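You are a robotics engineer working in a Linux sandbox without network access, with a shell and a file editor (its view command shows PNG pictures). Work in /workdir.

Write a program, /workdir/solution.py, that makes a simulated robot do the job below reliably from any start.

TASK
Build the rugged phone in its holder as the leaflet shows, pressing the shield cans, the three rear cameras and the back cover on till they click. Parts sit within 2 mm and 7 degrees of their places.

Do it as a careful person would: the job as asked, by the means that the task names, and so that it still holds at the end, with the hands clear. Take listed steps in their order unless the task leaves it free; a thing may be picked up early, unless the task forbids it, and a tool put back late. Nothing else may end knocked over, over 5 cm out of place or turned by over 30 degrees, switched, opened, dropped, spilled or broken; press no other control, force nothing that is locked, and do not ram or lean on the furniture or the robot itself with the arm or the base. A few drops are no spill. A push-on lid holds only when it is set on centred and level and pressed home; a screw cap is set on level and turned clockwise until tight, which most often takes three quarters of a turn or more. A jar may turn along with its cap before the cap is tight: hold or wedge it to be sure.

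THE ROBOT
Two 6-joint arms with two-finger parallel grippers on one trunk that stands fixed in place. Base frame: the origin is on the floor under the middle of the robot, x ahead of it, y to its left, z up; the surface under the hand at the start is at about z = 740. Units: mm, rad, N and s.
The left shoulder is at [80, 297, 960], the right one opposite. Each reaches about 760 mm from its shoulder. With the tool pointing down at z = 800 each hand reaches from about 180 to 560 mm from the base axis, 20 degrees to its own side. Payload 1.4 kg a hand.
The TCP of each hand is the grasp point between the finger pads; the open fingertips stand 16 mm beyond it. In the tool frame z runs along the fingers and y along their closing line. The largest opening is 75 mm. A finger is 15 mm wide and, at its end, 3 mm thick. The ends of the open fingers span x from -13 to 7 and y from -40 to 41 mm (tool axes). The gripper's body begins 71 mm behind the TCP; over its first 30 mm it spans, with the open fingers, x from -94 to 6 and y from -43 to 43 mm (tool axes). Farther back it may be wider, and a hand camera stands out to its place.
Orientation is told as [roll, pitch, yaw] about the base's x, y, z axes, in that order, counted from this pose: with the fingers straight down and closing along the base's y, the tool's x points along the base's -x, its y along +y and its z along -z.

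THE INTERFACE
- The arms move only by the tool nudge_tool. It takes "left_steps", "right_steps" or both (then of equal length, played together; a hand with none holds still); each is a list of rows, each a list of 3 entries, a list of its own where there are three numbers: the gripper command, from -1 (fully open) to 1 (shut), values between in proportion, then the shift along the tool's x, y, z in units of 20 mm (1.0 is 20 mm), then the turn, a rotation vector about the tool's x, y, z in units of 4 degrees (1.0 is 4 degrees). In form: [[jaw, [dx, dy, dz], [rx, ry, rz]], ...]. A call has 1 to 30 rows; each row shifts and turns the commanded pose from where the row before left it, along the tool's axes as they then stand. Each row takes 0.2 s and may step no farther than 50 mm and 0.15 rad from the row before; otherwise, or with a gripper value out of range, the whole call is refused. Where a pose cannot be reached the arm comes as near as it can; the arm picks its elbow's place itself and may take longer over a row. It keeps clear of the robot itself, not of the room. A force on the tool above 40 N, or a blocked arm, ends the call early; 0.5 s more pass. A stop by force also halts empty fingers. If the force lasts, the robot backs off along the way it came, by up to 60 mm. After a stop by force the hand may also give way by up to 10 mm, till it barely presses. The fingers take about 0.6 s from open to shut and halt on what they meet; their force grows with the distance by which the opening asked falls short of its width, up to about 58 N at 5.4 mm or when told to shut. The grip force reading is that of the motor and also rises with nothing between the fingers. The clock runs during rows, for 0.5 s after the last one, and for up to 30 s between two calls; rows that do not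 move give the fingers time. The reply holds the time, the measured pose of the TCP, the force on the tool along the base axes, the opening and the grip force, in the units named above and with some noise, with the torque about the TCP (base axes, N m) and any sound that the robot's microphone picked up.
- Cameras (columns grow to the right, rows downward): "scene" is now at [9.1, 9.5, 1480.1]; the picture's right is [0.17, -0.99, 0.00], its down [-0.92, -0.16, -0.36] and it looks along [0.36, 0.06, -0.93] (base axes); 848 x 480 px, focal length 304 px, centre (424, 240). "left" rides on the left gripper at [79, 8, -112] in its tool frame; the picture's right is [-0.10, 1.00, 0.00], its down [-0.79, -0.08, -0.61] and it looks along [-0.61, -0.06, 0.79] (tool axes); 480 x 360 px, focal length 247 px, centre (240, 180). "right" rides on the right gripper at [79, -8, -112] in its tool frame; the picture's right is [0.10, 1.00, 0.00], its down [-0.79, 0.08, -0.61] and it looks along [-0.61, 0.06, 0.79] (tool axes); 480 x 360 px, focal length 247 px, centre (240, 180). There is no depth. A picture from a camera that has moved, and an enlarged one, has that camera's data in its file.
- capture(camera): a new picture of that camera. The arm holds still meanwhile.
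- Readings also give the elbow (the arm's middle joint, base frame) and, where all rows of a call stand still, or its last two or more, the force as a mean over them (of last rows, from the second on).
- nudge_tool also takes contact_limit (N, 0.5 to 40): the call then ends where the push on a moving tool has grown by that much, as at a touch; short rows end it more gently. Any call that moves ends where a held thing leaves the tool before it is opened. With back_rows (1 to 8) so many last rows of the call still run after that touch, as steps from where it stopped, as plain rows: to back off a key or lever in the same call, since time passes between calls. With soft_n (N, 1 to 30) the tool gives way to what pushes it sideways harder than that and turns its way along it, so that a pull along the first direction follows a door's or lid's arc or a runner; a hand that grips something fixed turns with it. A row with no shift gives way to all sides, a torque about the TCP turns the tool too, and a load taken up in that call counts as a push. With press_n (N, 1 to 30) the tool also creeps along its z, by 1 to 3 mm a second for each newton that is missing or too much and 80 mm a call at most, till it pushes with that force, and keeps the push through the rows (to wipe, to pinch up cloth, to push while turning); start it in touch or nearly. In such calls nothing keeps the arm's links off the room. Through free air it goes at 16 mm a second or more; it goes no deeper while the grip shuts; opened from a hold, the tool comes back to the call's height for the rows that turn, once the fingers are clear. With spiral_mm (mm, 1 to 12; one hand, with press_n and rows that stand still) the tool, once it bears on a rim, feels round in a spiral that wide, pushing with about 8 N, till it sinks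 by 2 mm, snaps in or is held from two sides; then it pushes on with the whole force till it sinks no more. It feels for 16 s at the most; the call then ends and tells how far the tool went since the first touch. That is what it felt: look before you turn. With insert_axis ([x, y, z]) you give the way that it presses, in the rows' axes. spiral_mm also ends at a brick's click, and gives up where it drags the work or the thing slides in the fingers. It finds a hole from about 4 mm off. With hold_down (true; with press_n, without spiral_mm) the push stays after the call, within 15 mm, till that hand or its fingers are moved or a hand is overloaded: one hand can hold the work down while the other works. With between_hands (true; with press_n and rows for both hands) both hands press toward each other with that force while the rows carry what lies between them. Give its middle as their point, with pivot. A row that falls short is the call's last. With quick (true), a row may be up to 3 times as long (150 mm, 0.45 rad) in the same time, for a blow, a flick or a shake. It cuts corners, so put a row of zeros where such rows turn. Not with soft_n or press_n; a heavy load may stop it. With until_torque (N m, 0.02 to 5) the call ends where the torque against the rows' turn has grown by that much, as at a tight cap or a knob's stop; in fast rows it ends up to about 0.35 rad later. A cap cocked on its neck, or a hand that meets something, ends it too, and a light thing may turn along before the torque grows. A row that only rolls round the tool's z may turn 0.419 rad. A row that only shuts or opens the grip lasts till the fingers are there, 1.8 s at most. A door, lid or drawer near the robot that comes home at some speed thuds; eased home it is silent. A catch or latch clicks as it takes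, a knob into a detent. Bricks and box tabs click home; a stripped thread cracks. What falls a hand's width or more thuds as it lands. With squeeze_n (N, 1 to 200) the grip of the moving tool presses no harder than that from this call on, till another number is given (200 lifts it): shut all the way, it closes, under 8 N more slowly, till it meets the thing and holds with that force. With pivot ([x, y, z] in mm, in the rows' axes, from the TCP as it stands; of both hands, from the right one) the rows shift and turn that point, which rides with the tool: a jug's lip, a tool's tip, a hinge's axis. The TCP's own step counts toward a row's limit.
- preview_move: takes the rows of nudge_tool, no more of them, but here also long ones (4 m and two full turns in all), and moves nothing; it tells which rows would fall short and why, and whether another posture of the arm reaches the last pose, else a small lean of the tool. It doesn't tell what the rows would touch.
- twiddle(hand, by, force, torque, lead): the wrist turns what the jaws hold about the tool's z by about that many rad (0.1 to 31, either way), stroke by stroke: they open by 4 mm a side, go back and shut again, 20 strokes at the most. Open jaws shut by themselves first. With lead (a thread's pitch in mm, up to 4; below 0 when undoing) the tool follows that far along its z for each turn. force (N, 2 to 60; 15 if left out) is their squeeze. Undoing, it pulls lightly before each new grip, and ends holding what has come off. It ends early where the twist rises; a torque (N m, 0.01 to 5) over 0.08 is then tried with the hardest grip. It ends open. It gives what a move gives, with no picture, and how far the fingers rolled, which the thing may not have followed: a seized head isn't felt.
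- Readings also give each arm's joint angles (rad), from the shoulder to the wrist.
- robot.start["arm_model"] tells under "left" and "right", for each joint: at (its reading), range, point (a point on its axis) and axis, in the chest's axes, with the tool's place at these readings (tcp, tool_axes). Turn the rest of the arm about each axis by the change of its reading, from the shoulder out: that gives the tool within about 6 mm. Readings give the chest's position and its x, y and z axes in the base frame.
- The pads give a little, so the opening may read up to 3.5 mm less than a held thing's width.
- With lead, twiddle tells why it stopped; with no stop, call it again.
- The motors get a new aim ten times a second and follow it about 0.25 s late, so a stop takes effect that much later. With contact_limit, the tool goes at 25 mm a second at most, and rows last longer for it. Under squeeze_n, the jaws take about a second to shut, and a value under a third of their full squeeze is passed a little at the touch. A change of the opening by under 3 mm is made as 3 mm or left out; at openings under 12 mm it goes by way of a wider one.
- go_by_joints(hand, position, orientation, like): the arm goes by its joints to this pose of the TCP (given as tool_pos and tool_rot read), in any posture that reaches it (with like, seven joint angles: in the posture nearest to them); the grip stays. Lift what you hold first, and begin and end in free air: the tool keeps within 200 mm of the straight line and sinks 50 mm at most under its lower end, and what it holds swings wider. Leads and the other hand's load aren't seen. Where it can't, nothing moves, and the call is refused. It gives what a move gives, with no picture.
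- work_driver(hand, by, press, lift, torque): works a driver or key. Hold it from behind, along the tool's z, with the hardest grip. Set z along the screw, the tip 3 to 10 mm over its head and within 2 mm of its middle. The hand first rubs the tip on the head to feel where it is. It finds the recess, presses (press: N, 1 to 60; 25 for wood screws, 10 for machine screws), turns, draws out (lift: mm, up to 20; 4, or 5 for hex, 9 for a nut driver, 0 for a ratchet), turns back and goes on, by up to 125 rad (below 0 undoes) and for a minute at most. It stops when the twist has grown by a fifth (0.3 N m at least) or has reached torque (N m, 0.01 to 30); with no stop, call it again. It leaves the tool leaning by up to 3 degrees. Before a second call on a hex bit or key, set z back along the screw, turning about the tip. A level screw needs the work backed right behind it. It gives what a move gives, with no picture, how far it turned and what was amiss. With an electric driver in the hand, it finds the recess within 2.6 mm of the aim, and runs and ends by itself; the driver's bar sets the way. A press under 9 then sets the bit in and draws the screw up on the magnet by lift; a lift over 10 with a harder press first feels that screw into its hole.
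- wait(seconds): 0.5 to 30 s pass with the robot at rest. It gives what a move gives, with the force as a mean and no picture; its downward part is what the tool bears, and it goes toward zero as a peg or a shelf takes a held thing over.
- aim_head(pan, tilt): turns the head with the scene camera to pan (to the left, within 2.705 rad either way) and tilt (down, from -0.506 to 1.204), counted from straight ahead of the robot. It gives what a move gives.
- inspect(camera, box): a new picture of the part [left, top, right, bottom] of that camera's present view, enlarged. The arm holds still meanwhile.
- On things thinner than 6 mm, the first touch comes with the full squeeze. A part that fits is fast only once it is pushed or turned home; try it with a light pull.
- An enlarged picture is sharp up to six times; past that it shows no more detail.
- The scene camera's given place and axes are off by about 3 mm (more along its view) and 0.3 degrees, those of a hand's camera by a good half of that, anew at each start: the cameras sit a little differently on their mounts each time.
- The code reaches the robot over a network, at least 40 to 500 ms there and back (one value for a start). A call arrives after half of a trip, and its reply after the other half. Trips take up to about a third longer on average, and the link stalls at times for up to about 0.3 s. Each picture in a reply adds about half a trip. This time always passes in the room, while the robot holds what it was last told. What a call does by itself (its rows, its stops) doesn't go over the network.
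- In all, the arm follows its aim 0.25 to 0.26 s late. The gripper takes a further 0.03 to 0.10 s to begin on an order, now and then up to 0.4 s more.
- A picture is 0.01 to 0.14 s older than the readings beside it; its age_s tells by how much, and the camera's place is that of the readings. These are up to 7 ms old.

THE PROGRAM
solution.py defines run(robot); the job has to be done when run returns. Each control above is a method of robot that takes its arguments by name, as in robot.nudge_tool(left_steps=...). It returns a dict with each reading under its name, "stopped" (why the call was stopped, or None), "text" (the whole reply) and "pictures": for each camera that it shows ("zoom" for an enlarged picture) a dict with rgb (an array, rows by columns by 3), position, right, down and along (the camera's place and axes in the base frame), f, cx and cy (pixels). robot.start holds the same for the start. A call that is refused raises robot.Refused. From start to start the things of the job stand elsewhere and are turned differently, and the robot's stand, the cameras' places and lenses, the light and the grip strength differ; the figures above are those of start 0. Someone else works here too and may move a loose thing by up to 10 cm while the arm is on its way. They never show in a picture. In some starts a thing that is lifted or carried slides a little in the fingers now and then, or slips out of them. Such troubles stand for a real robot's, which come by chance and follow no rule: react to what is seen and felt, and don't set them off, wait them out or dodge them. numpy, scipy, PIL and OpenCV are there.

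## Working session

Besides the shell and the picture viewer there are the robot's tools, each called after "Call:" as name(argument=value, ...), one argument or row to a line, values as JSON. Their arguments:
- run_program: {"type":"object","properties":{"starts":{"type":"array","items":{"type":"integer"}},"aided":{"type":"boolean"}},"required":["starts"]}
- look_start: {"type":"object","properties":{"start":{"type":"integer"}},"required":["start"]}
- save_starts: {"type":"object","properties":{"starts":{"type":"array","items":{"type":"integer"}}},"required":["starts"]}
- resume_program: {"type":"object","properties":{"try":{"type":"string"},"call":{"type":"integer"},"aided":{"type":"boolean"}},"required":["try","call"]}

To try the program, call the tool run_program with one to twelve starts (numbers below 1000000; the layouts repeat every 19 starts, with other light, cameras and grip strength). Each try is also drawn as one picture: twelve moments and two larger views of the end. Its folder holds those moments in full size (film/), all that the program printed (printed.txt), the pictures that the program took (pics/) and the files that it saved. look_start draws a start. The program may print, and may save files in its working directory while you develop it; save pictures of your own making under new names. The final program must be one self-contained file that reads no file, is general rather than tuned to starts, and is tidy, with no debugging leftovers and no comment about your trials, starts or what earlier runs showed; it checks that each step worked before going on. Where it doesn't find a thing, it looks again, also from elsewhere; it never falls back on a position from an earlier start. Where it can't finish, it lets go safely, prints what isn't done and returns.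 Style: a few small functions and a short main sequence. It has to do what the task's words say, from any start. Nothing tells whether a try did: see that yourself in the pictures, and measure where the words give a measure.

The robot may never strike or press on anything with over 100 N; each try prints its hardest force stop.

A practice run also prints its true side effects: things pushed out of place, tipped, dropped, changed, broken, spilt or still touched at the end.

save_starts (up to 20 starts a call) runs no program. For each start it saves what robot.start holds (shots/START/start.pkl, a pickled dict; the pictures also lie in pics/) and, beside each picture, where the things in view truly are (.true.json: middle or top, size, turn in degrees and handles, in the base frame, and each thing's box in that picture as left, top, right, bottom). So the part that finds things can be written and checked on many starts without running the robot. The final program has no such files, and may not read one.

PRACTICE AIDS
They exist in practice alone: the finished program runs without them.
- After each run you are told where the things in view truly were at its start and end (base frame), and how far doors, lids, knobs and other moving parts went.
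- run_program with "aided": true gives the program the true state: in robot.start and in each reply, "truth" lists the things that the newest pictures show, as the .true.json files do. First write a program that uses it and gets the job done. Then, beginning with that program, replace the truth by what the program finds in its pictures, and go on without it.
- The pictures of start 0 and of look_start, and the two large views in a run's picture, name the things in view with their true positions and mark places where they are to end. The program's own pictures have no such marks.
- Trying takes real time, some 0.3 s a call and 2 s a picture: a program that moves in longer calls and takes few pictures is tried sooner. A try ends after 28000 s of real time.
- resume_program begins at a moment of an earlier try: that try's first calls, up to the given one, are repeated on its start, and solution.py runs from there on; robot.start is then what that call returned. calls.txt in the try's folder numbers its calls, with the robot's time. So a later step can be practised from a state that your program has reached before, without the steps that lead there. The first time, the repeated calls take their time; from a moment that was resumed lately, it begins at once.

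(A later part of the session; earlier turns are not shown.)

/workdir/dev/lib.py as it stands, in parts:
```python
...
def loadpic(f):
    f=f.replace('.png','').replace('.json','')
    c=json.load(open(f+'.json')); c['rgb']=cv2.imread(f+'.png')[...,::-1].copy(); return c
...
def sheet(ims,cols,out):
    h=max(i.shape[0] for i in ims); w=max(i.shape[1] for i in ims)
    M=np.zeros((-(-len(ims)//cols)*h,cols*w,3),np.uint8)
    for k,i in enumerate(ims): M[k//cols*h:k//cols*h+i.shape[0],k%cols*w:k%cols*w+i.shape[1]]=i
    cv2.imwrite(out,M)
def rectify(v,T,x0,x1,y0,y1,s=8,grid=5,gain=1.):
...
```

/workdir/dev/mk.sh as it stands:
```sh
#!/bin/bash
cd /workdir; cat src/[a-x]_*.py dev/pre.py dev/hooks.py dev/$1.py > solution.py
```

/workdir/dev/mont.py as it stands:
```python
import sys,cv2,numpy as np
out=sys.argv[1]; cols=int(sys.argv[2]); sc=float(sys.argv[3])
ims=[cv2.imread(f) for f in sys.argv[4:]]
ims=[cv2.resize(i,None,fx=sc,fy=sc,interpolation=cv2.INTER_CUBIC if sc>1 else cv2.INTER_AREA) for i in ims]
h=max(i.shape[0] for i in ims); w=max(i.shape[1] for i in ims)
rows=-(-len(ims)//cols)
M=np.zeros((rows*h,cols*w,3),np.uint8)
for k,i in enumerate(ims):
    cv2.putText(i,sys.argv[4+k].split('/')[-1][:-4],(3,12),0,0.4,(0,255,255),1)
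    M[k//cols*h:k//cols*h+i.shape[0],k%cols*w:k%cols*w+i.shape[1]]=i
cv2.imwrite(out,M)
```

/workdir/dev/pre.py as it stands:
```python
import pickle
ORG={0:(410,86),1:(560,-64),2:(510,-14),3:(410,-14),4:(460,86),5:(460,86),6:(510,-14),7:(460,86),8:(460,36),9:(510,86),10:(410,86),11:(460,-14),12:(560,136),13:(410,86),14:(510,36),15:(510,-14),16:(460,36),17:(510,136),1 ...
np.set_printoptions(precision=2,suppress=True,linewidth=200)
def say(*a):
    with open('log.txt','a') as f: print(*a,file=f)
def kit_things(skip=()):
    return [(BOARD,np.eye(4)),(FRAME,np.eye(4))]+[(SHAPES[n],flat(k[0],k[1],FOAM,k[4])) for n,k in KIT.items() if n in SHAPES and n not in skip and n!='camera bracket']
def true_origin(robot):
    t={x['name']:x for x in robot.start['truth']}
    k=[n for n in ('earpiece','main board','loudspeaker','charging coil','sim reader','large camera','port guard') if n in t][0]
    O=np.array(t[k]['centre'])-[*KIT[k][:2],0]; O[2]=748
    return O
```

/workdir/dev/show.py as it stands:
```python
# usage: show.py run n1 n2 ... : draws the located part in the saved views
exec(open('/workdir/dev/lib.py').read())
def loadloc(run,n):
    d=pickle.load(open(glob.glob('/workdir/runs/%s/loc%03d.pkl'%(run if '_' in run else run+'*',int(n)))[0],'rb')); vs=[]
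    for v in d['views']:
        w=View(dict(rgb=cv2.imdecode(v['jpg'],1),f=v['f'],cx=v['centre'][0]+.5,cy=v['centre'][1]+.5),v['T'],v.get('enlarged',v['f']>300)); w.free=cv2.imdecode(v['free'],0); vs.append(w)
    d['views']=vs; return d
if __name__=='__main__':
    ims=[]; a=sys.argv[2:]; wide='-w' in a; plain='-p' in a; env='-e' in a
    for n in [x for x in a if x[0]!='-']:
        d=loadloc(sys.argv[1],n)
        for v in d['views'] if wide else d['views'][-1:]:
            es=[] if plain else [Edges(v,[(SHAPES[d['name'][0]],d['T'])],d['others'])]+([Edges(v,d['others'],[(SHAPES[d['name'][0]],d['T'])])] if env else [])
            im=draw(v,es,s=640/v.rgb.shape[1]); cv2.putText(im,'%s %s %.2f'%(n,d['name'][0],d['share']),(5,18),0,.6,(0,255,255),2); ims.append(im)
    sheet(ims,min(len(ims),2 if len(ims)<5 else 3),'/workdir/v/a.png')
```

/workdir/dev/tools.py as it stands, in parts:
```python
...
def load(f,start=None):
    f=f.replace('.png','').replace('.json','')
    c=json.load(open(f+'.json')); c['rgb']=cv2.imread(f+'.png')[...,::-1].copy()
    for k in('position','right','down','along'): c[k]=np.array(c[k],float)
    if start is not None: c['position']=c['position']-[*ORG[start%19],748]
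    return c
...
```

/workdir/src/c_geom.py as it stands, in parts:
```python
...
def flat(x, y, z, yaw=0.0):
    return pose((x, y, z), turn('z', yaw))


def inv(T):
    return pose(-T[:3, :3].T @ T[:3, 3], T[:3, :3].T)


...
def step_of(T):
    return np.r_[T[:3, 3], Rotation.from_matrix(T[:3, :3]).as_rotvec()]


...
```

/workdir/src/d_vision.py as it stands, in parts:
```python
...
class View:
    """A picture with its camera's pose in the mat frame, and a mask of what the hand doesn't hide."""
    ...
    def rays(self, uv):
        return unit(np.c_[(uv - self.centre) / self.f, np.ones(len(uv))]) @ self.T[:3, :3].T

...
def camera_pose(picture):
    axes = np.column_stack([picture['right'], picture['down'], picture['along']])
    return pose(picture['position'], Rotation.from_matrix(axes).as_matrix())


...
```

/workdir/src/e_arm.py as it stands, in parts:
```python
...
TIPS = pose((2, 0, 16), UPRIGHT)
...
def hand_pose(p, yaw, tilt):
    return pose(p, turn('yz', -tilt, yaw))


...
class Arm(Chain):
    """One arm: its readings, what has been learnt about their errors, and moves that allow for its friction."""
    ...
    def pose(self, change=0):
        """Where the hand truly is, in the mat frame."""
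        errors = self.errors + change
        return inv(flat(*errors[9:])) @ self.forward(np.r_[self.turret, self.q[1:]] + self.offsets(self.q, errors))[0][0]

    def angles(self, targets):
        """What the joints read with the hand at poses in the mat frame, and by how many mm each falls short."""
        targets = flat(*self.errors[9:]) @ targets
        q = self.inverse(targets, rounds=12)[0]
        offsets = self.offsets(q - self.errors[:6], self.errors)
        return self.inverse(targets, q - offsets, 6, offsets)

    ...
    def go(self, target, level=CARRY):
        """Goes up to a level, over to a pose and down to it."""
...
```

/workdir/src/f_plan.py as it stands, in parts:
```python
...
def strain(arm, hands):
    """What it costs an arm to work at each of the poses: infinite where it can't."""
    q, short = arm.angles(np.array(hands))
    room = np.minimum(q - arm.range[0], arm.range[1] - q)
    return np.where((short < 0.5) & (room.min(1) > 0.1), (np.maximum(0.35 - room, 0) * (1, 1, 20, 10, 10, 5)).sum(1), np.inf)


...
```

```bash
cd /workdir; cat > dev/lg.sh <<'EOF'
#!/bin/bash
# short log of a run
sed 's/np.float64//g; s/\(\[[0-9]*\]\)*\(\[[0-9]*\]\)/\2/' /workdir/runs/$1/log.txt | grep -v -E "${2:-first look|tips|^  pick|held share|DONE}" | cut -c1-${3:-150}
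EOF
chmod +x dev/lg.sh; dev/lg.sh 029_start3 'first look|tips|  pick|held share|DONE|  press '
```

```text
[2]mat scene [408.72  -8.35 747.79] 0.07 0.7
mount right [ -80. -180.   36.] [ 2.41 -0.07  0.03] 0.88
[3]  search back cover [-120.    0.    0.] 0.388 [-146.15   36.92    0.  ] 150
mount left [-100.   80.   36.] [-1.25 -1.28 -1.69] 0.75
[7]   examined back cover [0.91 0.22 0.67 0.17] [-144.8    37.13   -0.71] 148.6 lean 0.5 evidence 0.66
[8]   level 0.9 [-144.99   37.4    -0.05] 148.6
[9]  search camera bracket [-132.  160.    0.] 0.379 [-172.    246.92    0.  ] 168
[13]   examined camera bracket [0.58 0.02 0.39 0.02] [-171.09  246.92    0.57] 168.1 lean 0.2 evidence 0.52
[14]   level 0.55 [-170.71  247.02    0.02] 168.0
main board left 0 5 cost 0.2 [22, 12]  clock 120.3
[17]  gripped 34.0 of 35 share 0.74 in hand [-1.02 -0.03  0.38] [ 0.1 -0.3 -0.2]
  down 0 rim 7.9 seen [ 0.33 -0.34  1.11] [-0.2 -0.1  0.1] F [ 2.  -2.3  6.6] snapped False
[20]  left 0.75 [-0.1  -0.25  0.65] [ 0.1  0.2 -0.1]
headphone socket left 270 5 cost 0.2 [22, 12]  clock 166.8
[24]  gripped 13.9 of 15 share 0.67 in hand [-0.04 -0.19  0.19] [ 0.2 -0.   0.2]
  down 0 rim 2.5 seen [ 0.1  -0.39 -0.14] [-0.  -0.3 -0.2] F [-0.8 -1.3  6.5] snapped False
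[27]  left 0.85 [ 0.04 -0.2  -0.12] [-1.7 -0.  -0.3]
earpiece left 270 5 cost 0.45 [22, 8]  clock 223.9
[30]  gripped 18.9 of 20 share 0.94 in hand [-0.05 -0.7  -0.33] [-0.6 -0.2  0.2]
  down 0 rim 2.5 seen [-0.31 -0.02 -0.23] [-0.7  0.2  0. ] F [-0.4 -1.4  6. ] snapped False
[33]  left 0.58 [-0.21  0.27 -0.26] [-1.4  0.2 -0.4]
selfie camera left 270 5 cost 0.2 [22, 12]  clock 272.4
[36]  gripped 10.9 of 12 share 0.6 in hand [ 0.05 -0.14  0.1 ] [ 0.5 -0.2 -0.5]
  down 0 rim 2.5 seen [0.12 0.1  1.05] [-1.1  0.1  0.2] F [-1.  -0.2  5.6] snapped False
[39]  left 0.24 [-0.01  0.1   1.05] [-1.1  0.4  0.4]
long shield can left 0 5 cost 0.2 [22, 12]  clock 315.0
[42]  gripped 8.8 of 10 share 0.71 in hand [-0.97 -0.07  0.1 ] [ 0.3 -1.  -0.2]
  down 0 rim 2.6 seen [0.34 0.3  0.55] [-0.1 -0.3  0.1] F [ 0.  -1.2  5.9] snapped False
[45]  left 0.69 [ 0.52 -0.11  0.58] [ 0.1 -1.5 -0.7]
[46]  pressed 0.8 [0.22 0.73 0.03] [-0.2 -0.8 -0.7]
short shield can left 0 5 cost 0.2 [22, 12]  clock 383.1
[49]  gripped 8.8 of 10 share 0.83 in hand [ 0.07 -0.11 -0.22] [ 0.1 -0.6  0.3]
  down 0 rim 2.6 seen [-0.24 -0.3   0.68] [-0.5  0.2  0.2] F [-1.6  1.7  4.4] snapped False
[52]  left 0.18 [ 0.01 -0.2   0.71] [-0.2  0.4 -0. ]
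[53]  pressed 0.65 [0.08 0.64 0.01] [-0.3 -0.8 -0.9]
large camera left 0 5 cost 0.2 [22, 12]  clock 450.7
[56]  gripped 15.9 of 17 share 0.76 in hand [-0.12  0.05  0.52] [0.2 0.1 0.3]
  down 0 rim 3.7 seen [-0.12  0.3   1.02] [-0.6  0.9  0.6] F [-0.8 -0.6  5.9] snapped False
[59]  left 0.82 [0.43 0.01 1.09] [ 1.1  0.4 -0.2]
[60]  pressed 0.85 [ 0.17 -0.01  0.02] [ 0.1  0.3 -0.5]
medium camera left 270 5 cost 0.45 [22, 8]  clock 516.4
[63]  gripped 12.9 of 14 share 0.6 in hand [-0.09 -0.08  0.4 ] [-0.4  0.  -0. ]
  down 0 rim 2.6 seen [ 0.22 -0.06  0.74] [-0.1 -0.1 -0. ] F [ 0.  -0.8  6. ] snapped False
[66]  left 0.83 [ 0.17 -0.62  0.85] [-0.3 -1.   0.4]
[67]  pressed 0.88 [0.15 0.07 0.03] [0.7 0.1 0.2]
small camera left 270 5 cost 0.45 [22, 8]  clock 588.0
[70]  gripped 10.9 of 12 share 0.53 in hand [ 0.03 -0.58  0.52] [-0.1  0.   0.4]
  down 0 rim 2.5 seen [0.38 0.32 1.09] [ 0.4 -0.4 -0. ] F [ 0.3 -0.4  6.4] snapped False
[73]  left 0.79 [ 0.19 -0.25  1.19] [ 0.8 -0.8 -0.4]
[74]  pressed 0.87 [0.31 0.07 0.05] [ 0.8 -0.3  0.5]
camera bracket left 180 5 cost 0.2 [22, 12] ('via', array([-160.,  240.,    0.]), (59.99999999999999)) clock 659.1
FAILED camera bracket the hand camera finds no bearings [('left', 56.9, False), ('right', 75.0, False)]
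[76]  search camera bracket [-170.79  246.59    0.  ] 0.251 [-172.33  248.13    0.  ] 168
[80]   examined camera bracket [0.61 0.04 0.41 0.02] [-171.16  246.79    0.54] 168.2 lean 0.3 evidence 0.52
[81]   level 0.61 [-170.8   246.86    0.03] 168.1
camera bracket left 180 5 cost 0.2 [22, 12] ('via', array([-160.,  240.,    0.]), (59.99999999999999)) clock 701.3
FAILED camera bracket the hand camera finds no bearings [('left', 57.0, False), ('right', 75.0, False)]
[83]  search camera bracket [-170.67  246.6     0.  ] 0.243 [-172.21  247.37    0.  ] 168
[87]   examined camera bracket [0.49 0.02 0.36 0.03] [-171.15  246.95    0.78] 168.1 lean 0.5 evidence 0.41
[88]   level 0.48 [-170.68  246.89    0.01] 168.1
camera bracket left 180 5 cost 0.2 [22, 12] ('via', array([-160.,  240.,    0.]), (59.99999999999999)) clock 749.4
FAILED camera bracket the hand camera finds no bearings [('left', 57.3, False), ('right', 75.0, False)]
[89]  search camera bracket [-170.68  246.89    0.  ] 0.226 [-172.22  247.66    0.  ] 168
```

```bash
cd /workdir && dev/lg.sh 029_start14 'first look|tips|  pick|held share|DONE|  press |pressed' | sed -n '1,14p;44,200p'; grep -A12 'back cover left\|back cover right' runs/029_start14/log.txt | tail -3; tail -14 runs/029_start14/log.txt; grep -c 'press ' runs/029_start14/log.txt; grep 'press .*True' runs/029_start*/log.txt | cut -c1-120
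```

```text
[2]mat scene [510.62  35.62 747.87] -0.04 0.74
mount left [-100.   80.   36.] [ 0.88 -1.69 -2.24] 0.77
[3]  search back cover [-120.    0.    0.] 0.383 [-153.08   58.46    0.  ] -72
[7]   examined back cover [0.93 0.19 0.63 0.22] [-151.97   57.04   -0.59] -69.7 lean 0.6 evidence 0.78
[8]   level 0.93 [-152.31   57.1    -0.03] -69.9
[9]  search camera bracket [-132.  160.    0.] 0.207 [-46.62 179.23   0.  ] 168
[13]   examined camera bracket [0.76 0.06 0.34 0.04] [-45.28 176.83   5.5 ] 163.2 lean 8.8 evidence 0.68
clearing camera bracket
camera bracket left 180 5 cost 0.2 [22, 12]  clock 77.8
[17]  gripped 34.0 of 35 share 0.68 in hand [ 0.74 -0.06  0.22] [ 0.1 -0.2 -0.8]
  down 0 rim 0.0 seen [-0.49  1.74 -0.04] [0.3 0.4 0.1] F [0.6 0.4 7. ] snapped False
[20]  left 0.72 [-0.32  1.98  0.23] [0.8 0.5 0.1]
main board left 0 10 cost 0.23 [22, 12]  clock 123.9
[23]  gripped 34.0 of 35 share 0.76 in hand [-0.27  0.    0.1 ] [0.2 0.1 0. ]
[68]  gripped 16.0 of 17 share 0.77 in hand [ 0.01  0.03 -0.22] [ 0.  -0.   0.2]
  down 0 rim 2.5 seen [0.25 0.32 0.9 ] [-0.5 -0.1  0.1] F [ 1.8 -0.5  6.2] snapped False
[71]  left 0.81 [ 0.47 -0.37  0.95] [ 0.8 -0.2  0.4]
medium camera left 270 5 cost 0.45 [22, 8]  clock 467.2
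[76]  gripped 12.8 of 14 share 0.72 in hand [-0.08 -0.18  0.66] [-0.1 -0.   0.2]
  down 0 rim 2.5 seen [ 0.38 -1.14 -0.77] [-0.5 -0.1  0.3] F [-1.9  0.9  6.5] snapped True
[79]  left 0.8 [ 0.35 -0.73 -0.82] [ 0.2 -0.1  0.1]
small camera left 270 15 cost 1.03 [22, 8]  clock 507.4
[82]  gripped 11.0 of 12 share 0.48 in hand [-0.   -0.48  0.37] [-0.2 -0.   0.2]
  down 0 rim 2.5 seen [ 0.5  -0.47  0.63] [-0.7  0.3  0.1] F [-3.2  0.5  5.4] snapped False
[85]  left 0.71 [ 0.82 -0.69  0.69] [-1.6 -0.1 -1.6]
camera bracket left 0 10 cost 0.23 [22, 12]  clock 561.0
[90]  gripped 33.8 of 35 share 0.71 in hand [-0.16 -0.03 -0.28] [-0.4  0.1  0.1]
  down 0 rim 9.1 seen [ 0.66 -0.09  0.48] [-1.4  1.1 -1. ] F [-1.3  0.   5.4] snapped False
[93]  left 0.63 [0.65 0.49 0.44] [-0.2  0.9 -0.1]
loudspeaker right 90 10 cost 0.23 [22, 12]  clock 17.6
mount right [ -80. -180.   36.] [-1.61 -1.51 -1.47] 0.84
[97]  gripped 26.8 of 28 share 0.98 in hand [-0.09  0.43 -0.17] [-0.4 -0.3  0.1]
  down 0 rim 2.5 seen [ 0.2   0.95 -0.21] [ 0.3  0.1 -0. ] F [-3.1 -1.9  4.8] snapped False
[100]  left 0.73 [ 0.37  0.86 -0.25] [-0.  -0.4 -0.6]
vibration motor right 0 15 cost 0.51 [22, 12]  clock 678.6
[103]  gripped 11.6 of 13 share 0.9 in hand [-0.6   0.15  0.21] [ 0.2 -0.6 -0.2]
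  down 0 rim 1.5 seen [0.66 0.39 0.12] [ 0.3  0.2 -0.1] F [-3.  -1.3  5. ] snapped False
[106]  left 0.86 [0.36 0.37 0.12] [-0.2 -0.9 -0.1]
sim reader right 0 20 cost 1.04 [22, 12]  clock 713.1
[109]  gripped 14.0 of 15 share 0.75 in hand [0.47 0.02 0.34] [-0.2  0.1  0.1]
  down 0 rim 2.5 seen [0.18 0.3  0.3 ] [ 0.2  0.  -0.1] F [-4.2 -1.8  5.6] snapped False
[112]  left 0.72 [-0.32  0.32  0.27] [-0.7 -1.1 -0.6]
charge port board right 90 15 cost 0.51 [22, 12]  clock 754.9
[116]  gripped 45.4 of 46 share 0.78 in hand [-0.08  0.41  0.5 ] [-0.1 -0.2  1.2]
  down 0 rim 8.0 seen [-0.09  1.03  0.09] [0.7 0.2 0.3] F [ 0.  -0.1  6.1] snapped False
[119]  left 0.57 [0.28 0.78 0.08] [ 1.   0.6 -0.2]
port guard right 0 15 cost 0.51 [22, 12]  clock 794.2
[122]  gripped 12.8 of 14 share 0.85 in hand [0.2  0.04 0.31] [ 0.1 -0.  -0. ]
  down 0 rim 6.6 seen [-0.5  -0.04  0.24] [0.1 0.1 0. ] F [-3.9 -1.5  4.3] snapped False
[125]  left 0.99 [-0.56 -0.09  0.43] [ 0.4 -0.3  0.1]
far antenna strip right 0 35 cost 5.4 [22, 3.5]  clock 829.4
[129]  gripped 19.0 of 20 share 0.8 in hand [0.7  0.14 0.07] [ 0.2 -1.1 -1.3]
  down 0 rim 2.5 seen [ 1.01 -0.17  0.01] [0.2 1.  0.2] F [-0.2  0.8  4.6] snapped False
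[132]  left 0.99 [ 0.52  0.61 -0.11] [-0.5 -1.8 -0.5]
near antenna strip right 90 10 cost 0.23 [22, 12]  clock 874.2
[136]  gripped 4.0 of 5 share 0.81 in hand [-0.13 -0.85 -0.06] [ 0.  -0.1 -0.1]
  down 0 rim 2.5 seen [ 0.4   0.87 -0.31] [ 0.3 -0.2 -0.3] F [-3.9 -2.4  5.7] snapped False
[139]  left 0.67 [ 0.19  0.49 -0.36] [ 0.2 -0.5 -0.2]
battery right 90 25 cost 1.83 [22, 12]  clock 918.6
[142]  gripped 53.0 of 54 share 0.84 in hand [-0.06 -0.51  0.18] [0.7 0.1 0. ]
  down 0 rim 9.9 seen [0.46 0.28 0.13] [ 0.6 -0.  -0. ] F [4.4 3.  5.9] snapped False
[145]  left 0.86 [0.35 0.13 0.14] [ 0.6 -0.1 -0.2]
charging coil left 270 20 cost 1.04 [22, 12]  clock 615.9
[148]  gripped 40.6 of 41.6 share 0.65 in hand [ 0.08  0.13 -0.37] [0.1 0.2 0.2]
  down 0 rim 3.0 seen [-0.49  0.25  0.49] [ 0.2  0.3 -0.1] F [-3.6  1.1  4.2] snapped False
[151]  left 0.83 [0.46 0.24 0.51] [ 0.1  0.4 -0.1]
back cover right 90 30 cost 2.88 [22, 12]  clock 964.5
[154]  gripped 24.2 of 25.5 share 0.57 in hand [-1.66 -0.42 -0.16] [ 0.1 -0.3 -0.4]
    SLID 0.87 [ 1.9   0.26 -1.07] [ 0.  -0.3  0.1]
  down 0 rim 12.6 seen [ 3.24 -0.42  0.09] [ 0.3  2.7 -0.1] F [-1.6 -0.6  5. ] snapped False
[157]  left 0.9 [3.4  0.38 0.13] [ 0.3  2.  -0.1]
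  stopped stopped in row 3 (left hand): the arm was blocked (hand on something outside); the commanded pose is now the measured one False
  press left 8 [-0.21  0.01  0.18] F [-2.6  0.4 10.1] False
  press left 12 [-0.58 -0.16 -0.78] F [-0.4 -0.5 15. ] False
  press left 16 [-0.55 -0.32 -2.28] F [ 0.8 -0.8 18.9] False
[155]    held share 0.82 0.88 slid [ 1.37  0.17 -0.2 ] [ 0.2 -3.4  0.2] width 25.2
[156]    held share 0.66 0.87 slid [ 1.18 -0.17  0.1 ] [-0.4 -0.7  0.3] width 25.2
    SLID 0.87 [ 1.9   0.26 -1.07] [ 0.  -0.3  0.1]
  down 0 rim 12.6 seen [ 3.24 -0.42  0.09] [ 0.3  2.7 -0.1] F [-1.6 -0.6  5. ] snapped False
[157]  left 0.9 [3.4  0.38 0.13] [ 0.3  2.  -0.1]
  press left 8 [-0.21  0.01  0.18] F [-2.6  0.4 10.1] False
  press left 12 [-0.58 -0.16 -0.78] F [-0.4 -0.5 15. ] False
  press left 16 [-0.55 -0.32 -2.28] F [ 0.8 -0.8 18.9] False
  press left 20 [-1.46 -0.61 -2.94] F [-2.1  0.7 21.2] False
  press left 24 [-3.33  0.08 -5.39] F [-2.6  1.3 25.4] False
  press left 28 [-5.12  0.72 -9.4 ] F [-0.1 -0.1 27.8] False
  stopped stopped in row 3 (left hand): the arm was blocked (hand on something outside); the commanded pose is now the measured one False
[158]  pressed 0.47 [1.   0.85 0.26] [ 0.3 -2.4 -1.2]
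DONE back cover 1240
13
runs/029_start14/log.txt:  press left 12 [-0.78  0.47 -3.22] F [-2.2  1.7 11.8] True
runs/029_start14/log.txt:  press left 12 [-1.04 -0.34 -3.03] F [ 1.5 -1.9 12.2] True
runs/029_start14/log.txt:  press left 12 [-0.58  1.33 -2.65] F [-2.8  1.8 12.4] True
runs/029_start14/log.txt:  press left 8 [-0.38  1.54 -1.76] F [ 4.3 -2.  10.4] True
runs/029_start3/log.txt:  press left 12 [ 0.08 -0.05 -2.4 ] F [-0.1 -1.2 12.3] True
runs/029_start3/log.txt:  press left 8 [-1.17  0.34 -2.32] F [ 0.1 -1.7 10.7] True
runs/029_start3/log.txt:  press left 12 [-0.21  0.18 -2.44] F [-0.8 -0.3 11.8] True
runs/029_start3/log.txt:  press left 8 [-1.1   0.78 -1.84] F [ 0.6 -1.3  8.6] True
runs/029_start3/log.txt:  press left 12 [-0.2   0.3  -2.49] F [ 0.  -1.  12.1] True
```

View /workdir/runs/029_start14/film.png

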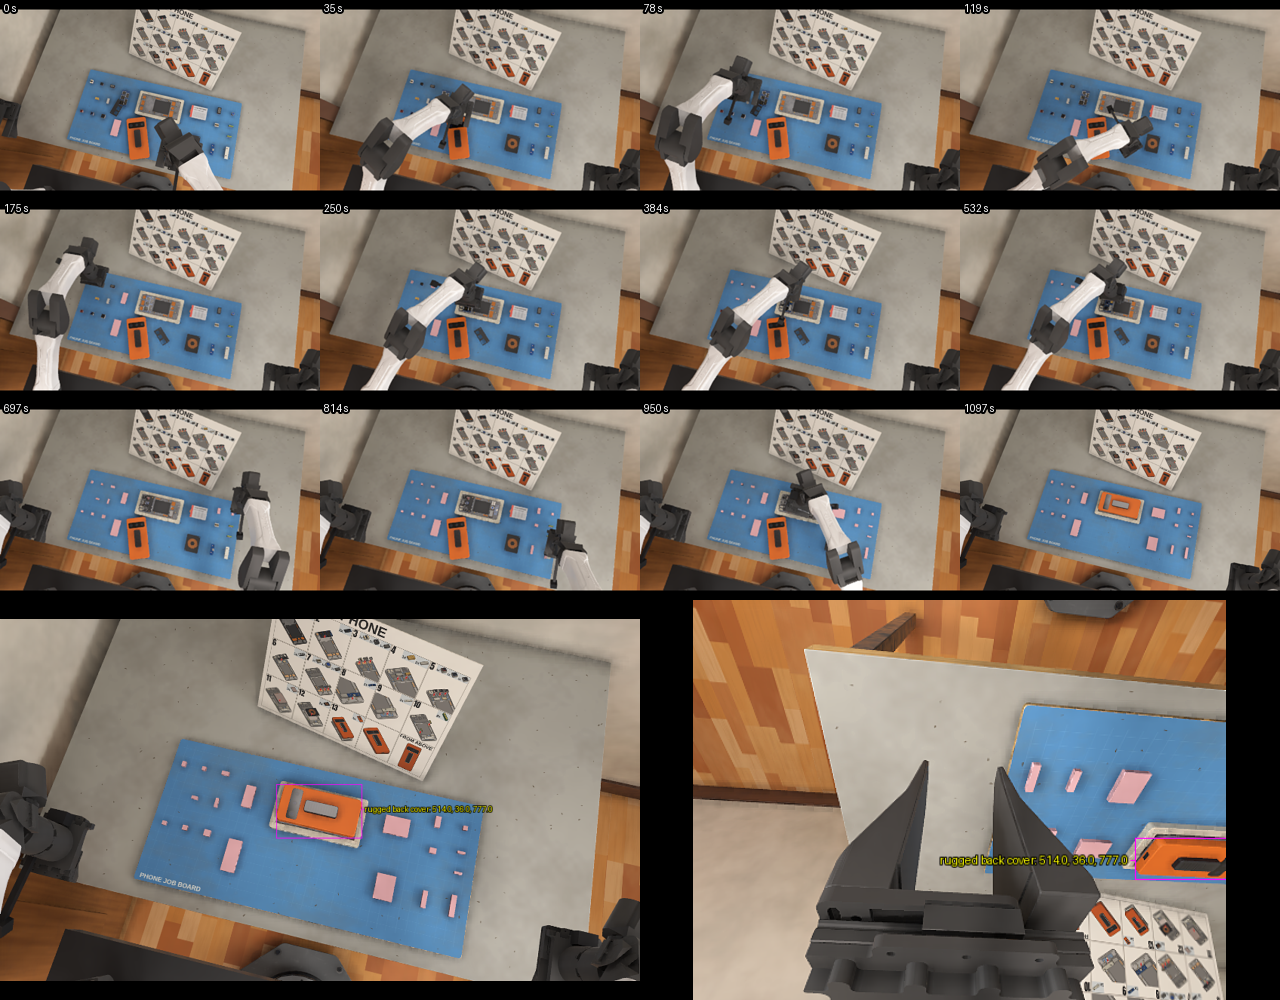

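```bash
cd /workdir && grep -A8 'back cover right' runs/029_start14/log.txt | cut -c1-150; python3 dev/show.py 029_start14 152 154 155 156 157 158; grep -n 'go_by\|capture' runs/029_start3/calls.txt | tail -22 | cut -c1-200 | head -12; ls runs/029_start3/pics/*left.png | tail -14 | tr '\n' ' '
```

```text
back cover right 90 30 cost 2.88 [22, 12]  clock 964.5
[152]  pick 0 0 share 0.82 0.82 off [12.01  0.5  12.34] [-0.23  0.12 -0.56] dz 16.71
  pick 0 1 share 0.82 0.82 off [0.06 0.14 0.07] [ 0.27  0.24 -0.23] dz 0.09
[153]  pick 1 0 share 0.76 0.81 off [ 0.26 -0.25 -0.02] [0.55 0.37 0.42] dz 0.12
[154]  gripped 24.2 of 25.5 share 0.57 in hand [-1.66 -0.42 -0.16] [ 0.1 -0.3 -0.4]
[155]    held share 0.82 0.88 slid [ 1.37  0.17 -0.2 ] [ 0.2 -3.4  0.2] width 25.2
[156]    held share 0.66 0.87 slid [ 1.18 -0.17  0.1 ] [-0.4 -0.7  0.3] width 25.2
    SLID 0.87 [ 1.9   0.26 -1.07] [ 0.  -0.3  0.1]
  down 0 rim 12.6 seen [ 3.24 -0.42  0.09] [ 0.3  2.7 -0.1] F [-1.6 -0.6  5. ] snapped False
354:354 680.4 s capture
356:356 684.4 s go_by_joints
358:358 686.5 s capture
360:360 692.3 s go_by_joints
362:362 697.3 s capture
364:364 699.6 s go_by_joints
366:366 701.7 s capture
368:368 707.7 s go_by_joints
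370:370 711.4 s capture
377:377 730.3 s capture
379:379 734.4 s go_by_joints
381:381 736.3 s capture
runs/029_start3/pics/393_left.png runs/029_start3/pics/398_left.png runs/029_start3/pics/402_left.png runs/029_start3/pics/406_left.png runs/029_start3/pics/411_left.png runs/029_start3/pics/415_left.png runs/029_start3/pics/419_left.png runs/029_start3/pics/427_left.png runs/029_start3/pics/431_left.png runs/029_start3/pics/435_left.png runs/029_start3/pics/439_left.png runs/029_start3/pics/443_left.png runs/029_start3/pics/447_left.png runs/029_start3/pics/452_left.png 
```

View /workdir/v/a.png

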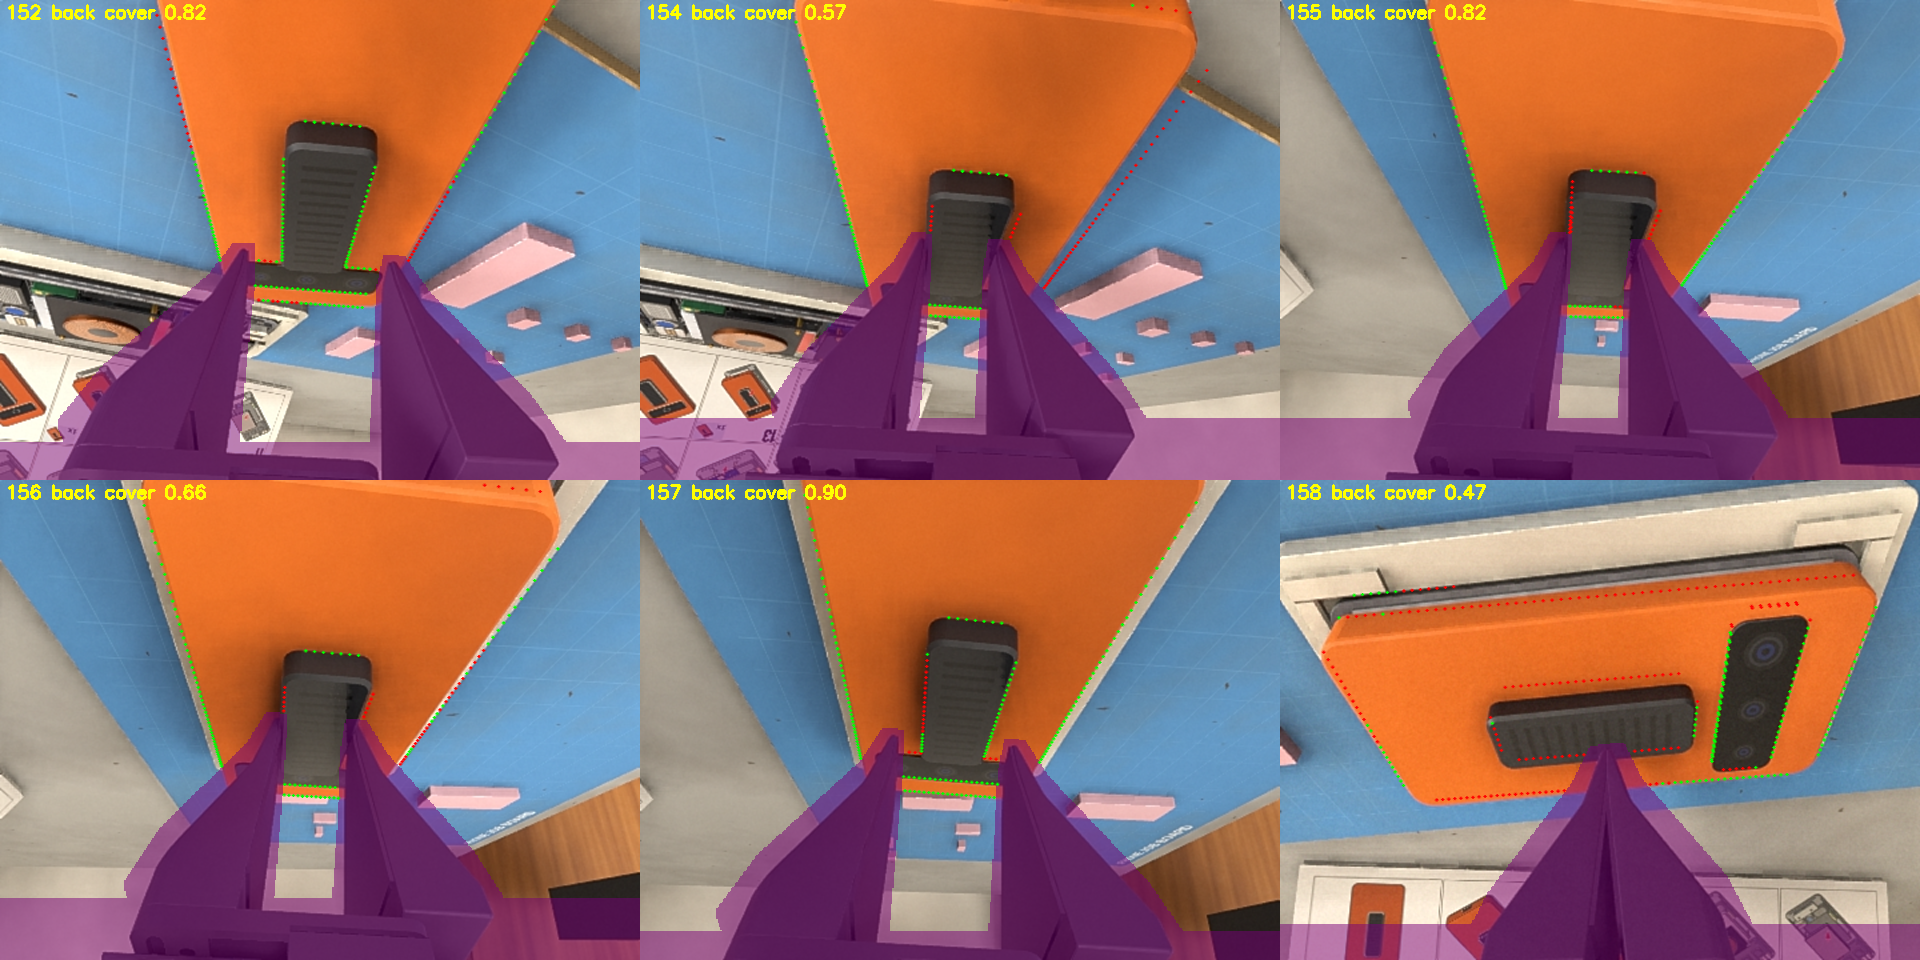

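```bash
cd /workdir && cat > dev/t23.py <<'EOF'
exec(open('/workdir/dev/show.py').read().split("if __name__")[0])
ims=[]
for a in ['029_start14:8','029_start3:8']:
    r,n=a.split(':'); d=loadloc(r,n)
    for v in d['views'][1::2][:1]:
        for z in (14.5,23.5): ims.append(rectify(v,d['T']@flat(0,0,z,90),-48,42,-22,22,s=7,gain=1.5))
ims+=[cv2.imread('/workdir/runs/029_start3/pics/%d_left.png'%k) for k in (393,411)]
sheet(ims,2,'/workdir/v/a.png')
EOF
python3 dev/t23.py; tail -5 runs/029_start3/calls.txt; python3 dev/t17.py 0 1 3 12 17 | sed 's/.*battery/battery/'
```

```text
398 766.5 s inspect
399 770.9 s go_by_joints
400 772.5 s nudge_tool
401 772.9 s capture
402 774.4 s inspect
battery:r90/10 c0.4 g22,12 | charging :l0/5 c0.2 g22,12 | back cove:l270/5 c0.2 g22,12
battery:r90/30 c3.4 g22,12 | charging :r0/20 c1.0 g22,12 | back cove:l270/10 c0.2 g22,12 VIA(-140,20,0) r90/35 c4.2 g22,12
battery:r90/5 c0.2 g22,12 | charging :r0/5 c0.2 g22,12 | back cove:l270/5 c0.2 g22,12
battery:r90/40 c8.8 g22,12 VIA(-140,-100,-90) l90/0 c2.7 g12,12 | charging :l0/15 c0.5 g22,12 | back cove:l270/20 c1.6 g22,12
battery:l270/35 c4.2 g22,12 | charging :l0/5 c0.2 g22,12 | back cove:l90/5 c1.1 g22,12
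```

View /workdir/v/a.png

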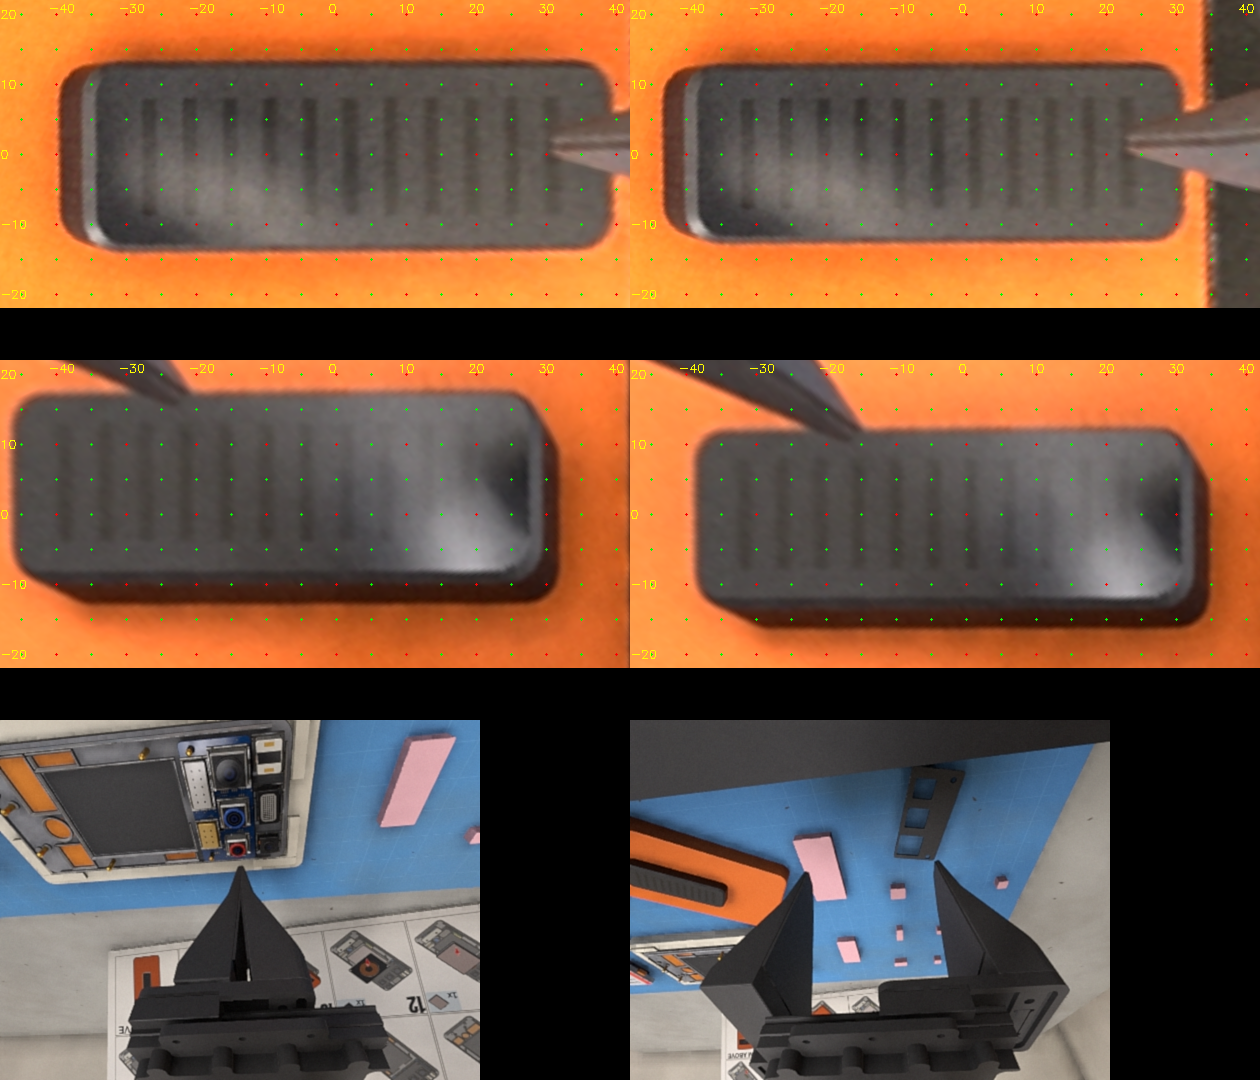

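```bash
cd /workdir && cat > dev/t26.py <<'EOF'
exec(open('/workdir/dev/lib.py').read())
c=loadpic('start0/pics/000_scene'); v=View(c,camera_pose(c))
for uv in [(199,361),(666,453),(232,262),(660,321),(430,286)]:
    r=v.rays(np.array([uv],float))[0]; print(uv,[ (v.T[:3,3]+r*(z-v.T[2,3])/r[2]).round() for z in (760,800,840,880)])
c=loadpic('runs/029_start3/pics/411_left'); v=View(c,camera_pose(c)); print(v.T[:3,3])
for uv in [(5,80),(240,50),(475,21)]:
    r=v.rays(np.array([uv],float))[0]; print(uv,[ (v.T[:3,3]+r*(z-v.T[2,3])/r[2]).round() for z in (760,800,840,880)])
c=loadpic('runs/028_start6/pics/009_scene'); v=View(c,camera_pose(c)); print(v.T[:3,3])
for uv in [(190,148),(290,479)]:
    r=v.rays(np.array([uv],float))[0]; print(uv,[ (v.T[:3,3]+r*(z-v.T[2,3])/r[2]).round() for z in (760,800,840,880)])
EOF
python3 dev/t26.py; P=runs/029_start3/pics; python3 dev/mont.py v/a.png 3 1 $P/398_left.png $P/415_left.png $P/452_left.png; cat $P/398_left.json | tr -d '\n ' | cut -c1-300; echo; cat $P/452_left.json | tr -d '\n '| cut -c1-300
```

```text
(199, 361) [array([-82., 495., 760.]), array([-77., 468., 800.]), array([-72., 441., 840.]), array([-66., 414., 880.])]
(666, 453) [array([ -84., -498.,  760.]), array([ -79., -470.,  800.]), array([ -73., -442.,  840.]), array([ -68., -413.,  880.])]
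(232, 262) [array([146., 513., 760.]), array([138., 485., 800.]), array([131., 457., 840.]), array([123., 429., 880.])]
(660, 321) [array([ 179., -514.,  760.]), array([ 170., -485.,  800.]), array([ 160., -456.,  840.]), array([ 151., -427.,  880.])]
(430, 286) [array([170.,  21., 760.]), array([161.,  21., 800.]), array([152.,  20., 840.]), array([143.,  19., 880.])]
[138.2 200.1 917.7]
(5, 80) [array([199.,  32., 760.]), array([183.,  75., 800.]), array([168., 117., 840.]), array([153., 160., 880.])]
(240, 50) [array([201., 191., 760.]), array([185., 193., 800.]), array([169., 196., 840.]), array([153., 198., 880.])]
(475, 21) [array([204., 324., 760.]), array([187., 292., 800.]), array([170., 261., 840.]), array([154., 230., 880.])]
[  -9.3 -641.4 1233.4]
(190, 148) [array([346., 568., 760.]), array([316., 466., 800.]), array([286., 364., 840.]), array([256., 262., 880.])]
(290, 479) [array([ 138., -250.,  760.]), array([ 126., -283.,  800.]), array([ 113., -316.,  840.]), array([ 101., -349.,  880.])]
{"position":[154.1,259.1,881.2],"right":[0.325,0.9457,-0.005],"down":[0.6739,-0.228,0.7028],"along":[0.6635,-0.2317,-0.7114],"f":246.6,"cx":240.0,"cy":180.0,"age_s":0.05}

{"position":[88.7,268.0,1035.2],"right":[0.3359,0.9419,0.0059],"down":[0.5972,-0.2179,0.7719],"along":[0.7284,-0.2557,-0.6357],"f":246.6,"cx":240.0,"cy":180.0,"age_s":0.046}
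```

View /workdir/v/a.png

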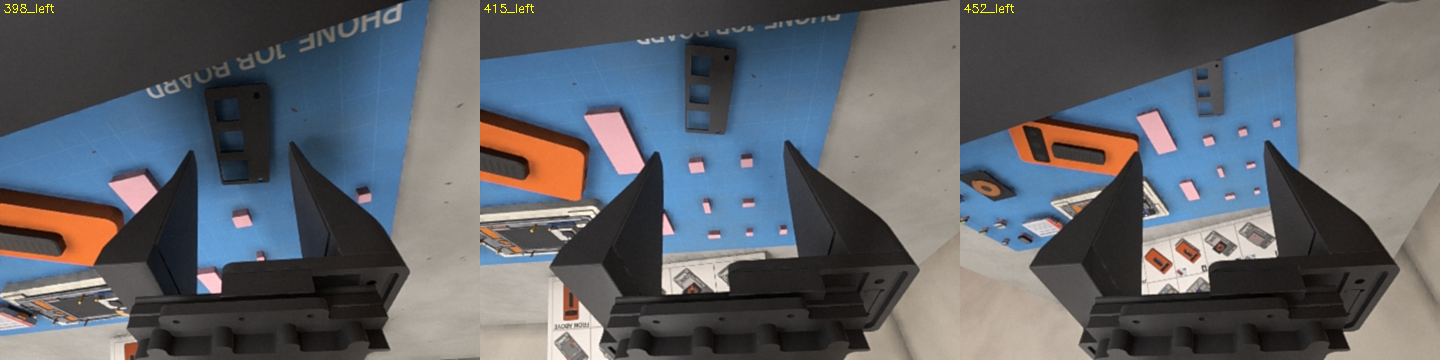

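```bash
cd /workdir && cat > dev/t26.py <<'EOF'
exec(open('/workdir/dev/show.py').read().split("if __name__")[0])
rows=[]
for n in (8,14,81,88):
    d=loadloc('029_start3',n)
    for v in d['views'][::2]:
        T=pose((410,-14,748))@v.T; pts=[]
        for u in range(20,470,15):
            col=cv2.GaussianBlur(v.rgb,(0,0),1)[:170,u]; b=col[:,2]-col[:,0]
            if abs(b[:3].mean())<12 and col[:3].mean()<110 and (b>35).any():
                k=np.argmax(b>35)
                if k>4 and col[:k-2].mean(1).max()<115: pts.append((u,k-0.5))
        if len(pts)>5:
            r=v.rays(np.array(pts,float)); s=r[:,0]/r[:,2]; print(n,T[:3,3],len(pts),np.median(s).round(3),s.std().round(3)); rows.append((np.median(s),T[0,3],T[2,3]))
rows=np.array(rows); sol=np.linalg.lstsq(np.c_[np.ones(len(rows)),-rows[:,0]],rows[:,1]-rows[:,0]*rows[:,2])[0]; print(sol, rows[:,1]+rows[:,0]*(sol[1]-rows[:,2]))
EOF
python3 dev/t26.py
cat > dev/e15.py <<'EOF'
def run(robot):
    A=Arm(robot,'left'); rng=np.random.default_rng(1); out=[]
    A.go(hand_pose((330,297,860),0,0))
    while len(out)<260:
        H=hand_pose((rng.uniform(170,330),rng.uniform(100,460),750+rng.choice([0,0,14,50,120,210])),rng.uniform(-100,100),rng.choice([0,5,10,20,30]))
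        cam=(H@A.mount)[:3,3]
        if cam[0]>200 or not strain(A,[H])[0]<np.inf: continue
        s=step_of(TIPS@inv(A.aim)@H@inv(TIPS))
        r=robot.preview_move(left_steps=[[-1,list(s[:3]/20),list(np.degrees(s[3:])/4)]])
        out.append((H,cam,A.angles(H)[0][0],r['text']))
    pickle.dump(out,open('prev.pkl','wb'))
EOF
dev/mk.sh e15
```

```text
14 [139.6  199.2  916.93] 30 -0.397 0.094
14 [140.76 250.4  927.94] 23 -0.319 0.119
81 [139.61 200.43 918.95] 30 -0.367 0.103
81 [140.65 249.25 927.91] 23 -0.313 0.131
88 [  94.4   262.51 1030.13] 19 -0.396 0.058
88 [139.57 250.3  926.16] 24 -0.342 0.117
[163.42 855.94] [163.81 163.75 162.76 163.21 163.36 163.61]
```

Call:
run_program(
  starts=[3],
  aided=true,
)

```text
start 3: the program ran to its end; ended at 133 s after 263 calls; force stops 0; side effects: none; picture: runs/030_start3/film.png
truly, at the start (base frame, mm): earpiece middle [453.0, 211.0, 759.0], turned 0.0 degrees; selfie camera middle [453.0, 261.0, 759.0], turned -90.0 degrees; headphone socket middle [453.0, 308.0, 759.0], turned -90.0 degrees; loudspeaker middle [453.0, -269.0, 759.0], turned -90.0 degrees; vibration motor middle [453.0, -329.0, 759.0], turned -90.0 degrees; sim reader middle [388.0, -269.0, 759.0], turned 0.0 degrees; antenna strip middle [398.0, -329.0, 759.0], turned -90.0 degrees; antenna strip middle [353.0, -329.0, 759.0], turned -90.0 degrees; main board middle [413.0, 146.0, 758.0], turned -90.0 degrees; camera bracket middle [239.0, 233.0, 751.0], turned 78.0 degrees; charge port board middle [283.0, -269.0, 758.0], turned -90.0 degrees; port guard middle [283.0, -329.0, 759.0], turned -90.0 degrees; flat battery middle [423.0, -182.0, 760.0], turned -90.0 degrees; charging coil middle [288.0, -184.0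, 758.0], turned -90.0 degrees; long shield can middle [383.0, 211.0, 758.0], turned -90.0 degrees; short shield can middle [383.0, 261.0, 758.0], turned 0.0 degrees
truly, at the end (base frame, mm): earpiece middle [453.0, 211.0, 759.0], turned 0.0 degrees; selfie camera middle [453.0, 261.0, 759.0], turned -90.0 degrees; headphone socket middle [453.0, 308.0, 759.0], turned -90.0 degrees; loudspeaker middle [453.0, -269.0, 759.0], turned -90.0 degrees; vibration motor middle [453.0, -329.0, 759.0], turned -90.0 degrees; sim reader middle [388.0, -269.0, 759.0], turned 0.0 degrees; antenna strip middle [398.0, -329.0, 759.0], turned -90.0 degrees; antenna strip middle [353.0, -329.0, 759.0], turned -90.0 degrees; main board middle [413.0, 146.0, 758.0], turned -90.0 degrees; camera bracket middle [239.0, 233.0, 751.0], turned 78.0 degrees; charge port board middle [283.0, -269.0, 758.0], turned -90.0 degrees; port guard middle [283.0, -329.0, 759.0], turned -90.0 degrees; flat battery middle [423.0, -182.0, 760.0], turned -90.0 degrees; charging coil middle [288.0, -184.0, 758.0], turned -90.0 degrees; long shield can middle [383.0, 211.0, 758.0], turned -90.0 degrees; short shield can middle [383.0, 261.0, 758.0], turned 0.0 degrees
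```

```bash
cd /workdir && cat > dev/t27.py <<'EOF'
exec(open('/workdir/dev/lib.py').read())
import re,collections
out=pickle.load(open(glob.glob('runs/030*/prev.pkl')[0],'rb'))
C=collections.Counter(re.sub(r'[-\d.]+','#',o[3])[:200] for o in out)
for k,n in C.most_common(8): print(n,repr(k))
EOF
python3 dev/t27.py
```

```text
172 'every row is in reach'
69 "left hand would fall short: row # (row #: the arm would meet the robot's body; short by # mm and # rad; no clear posture reaches the last pose from here; it does with the tool turned by [#, #, #] rad "
18 "left hand would fall short: row # (row #: the arm would meet the robot's body; short by # mm and # rad; no clear posture reaches the last pose from here)"
1 "left hand would fall short: row # (row #: the arm would meet the robot's body; short by # mm and # rad; another posture of the arm reaches the last pose)"
```

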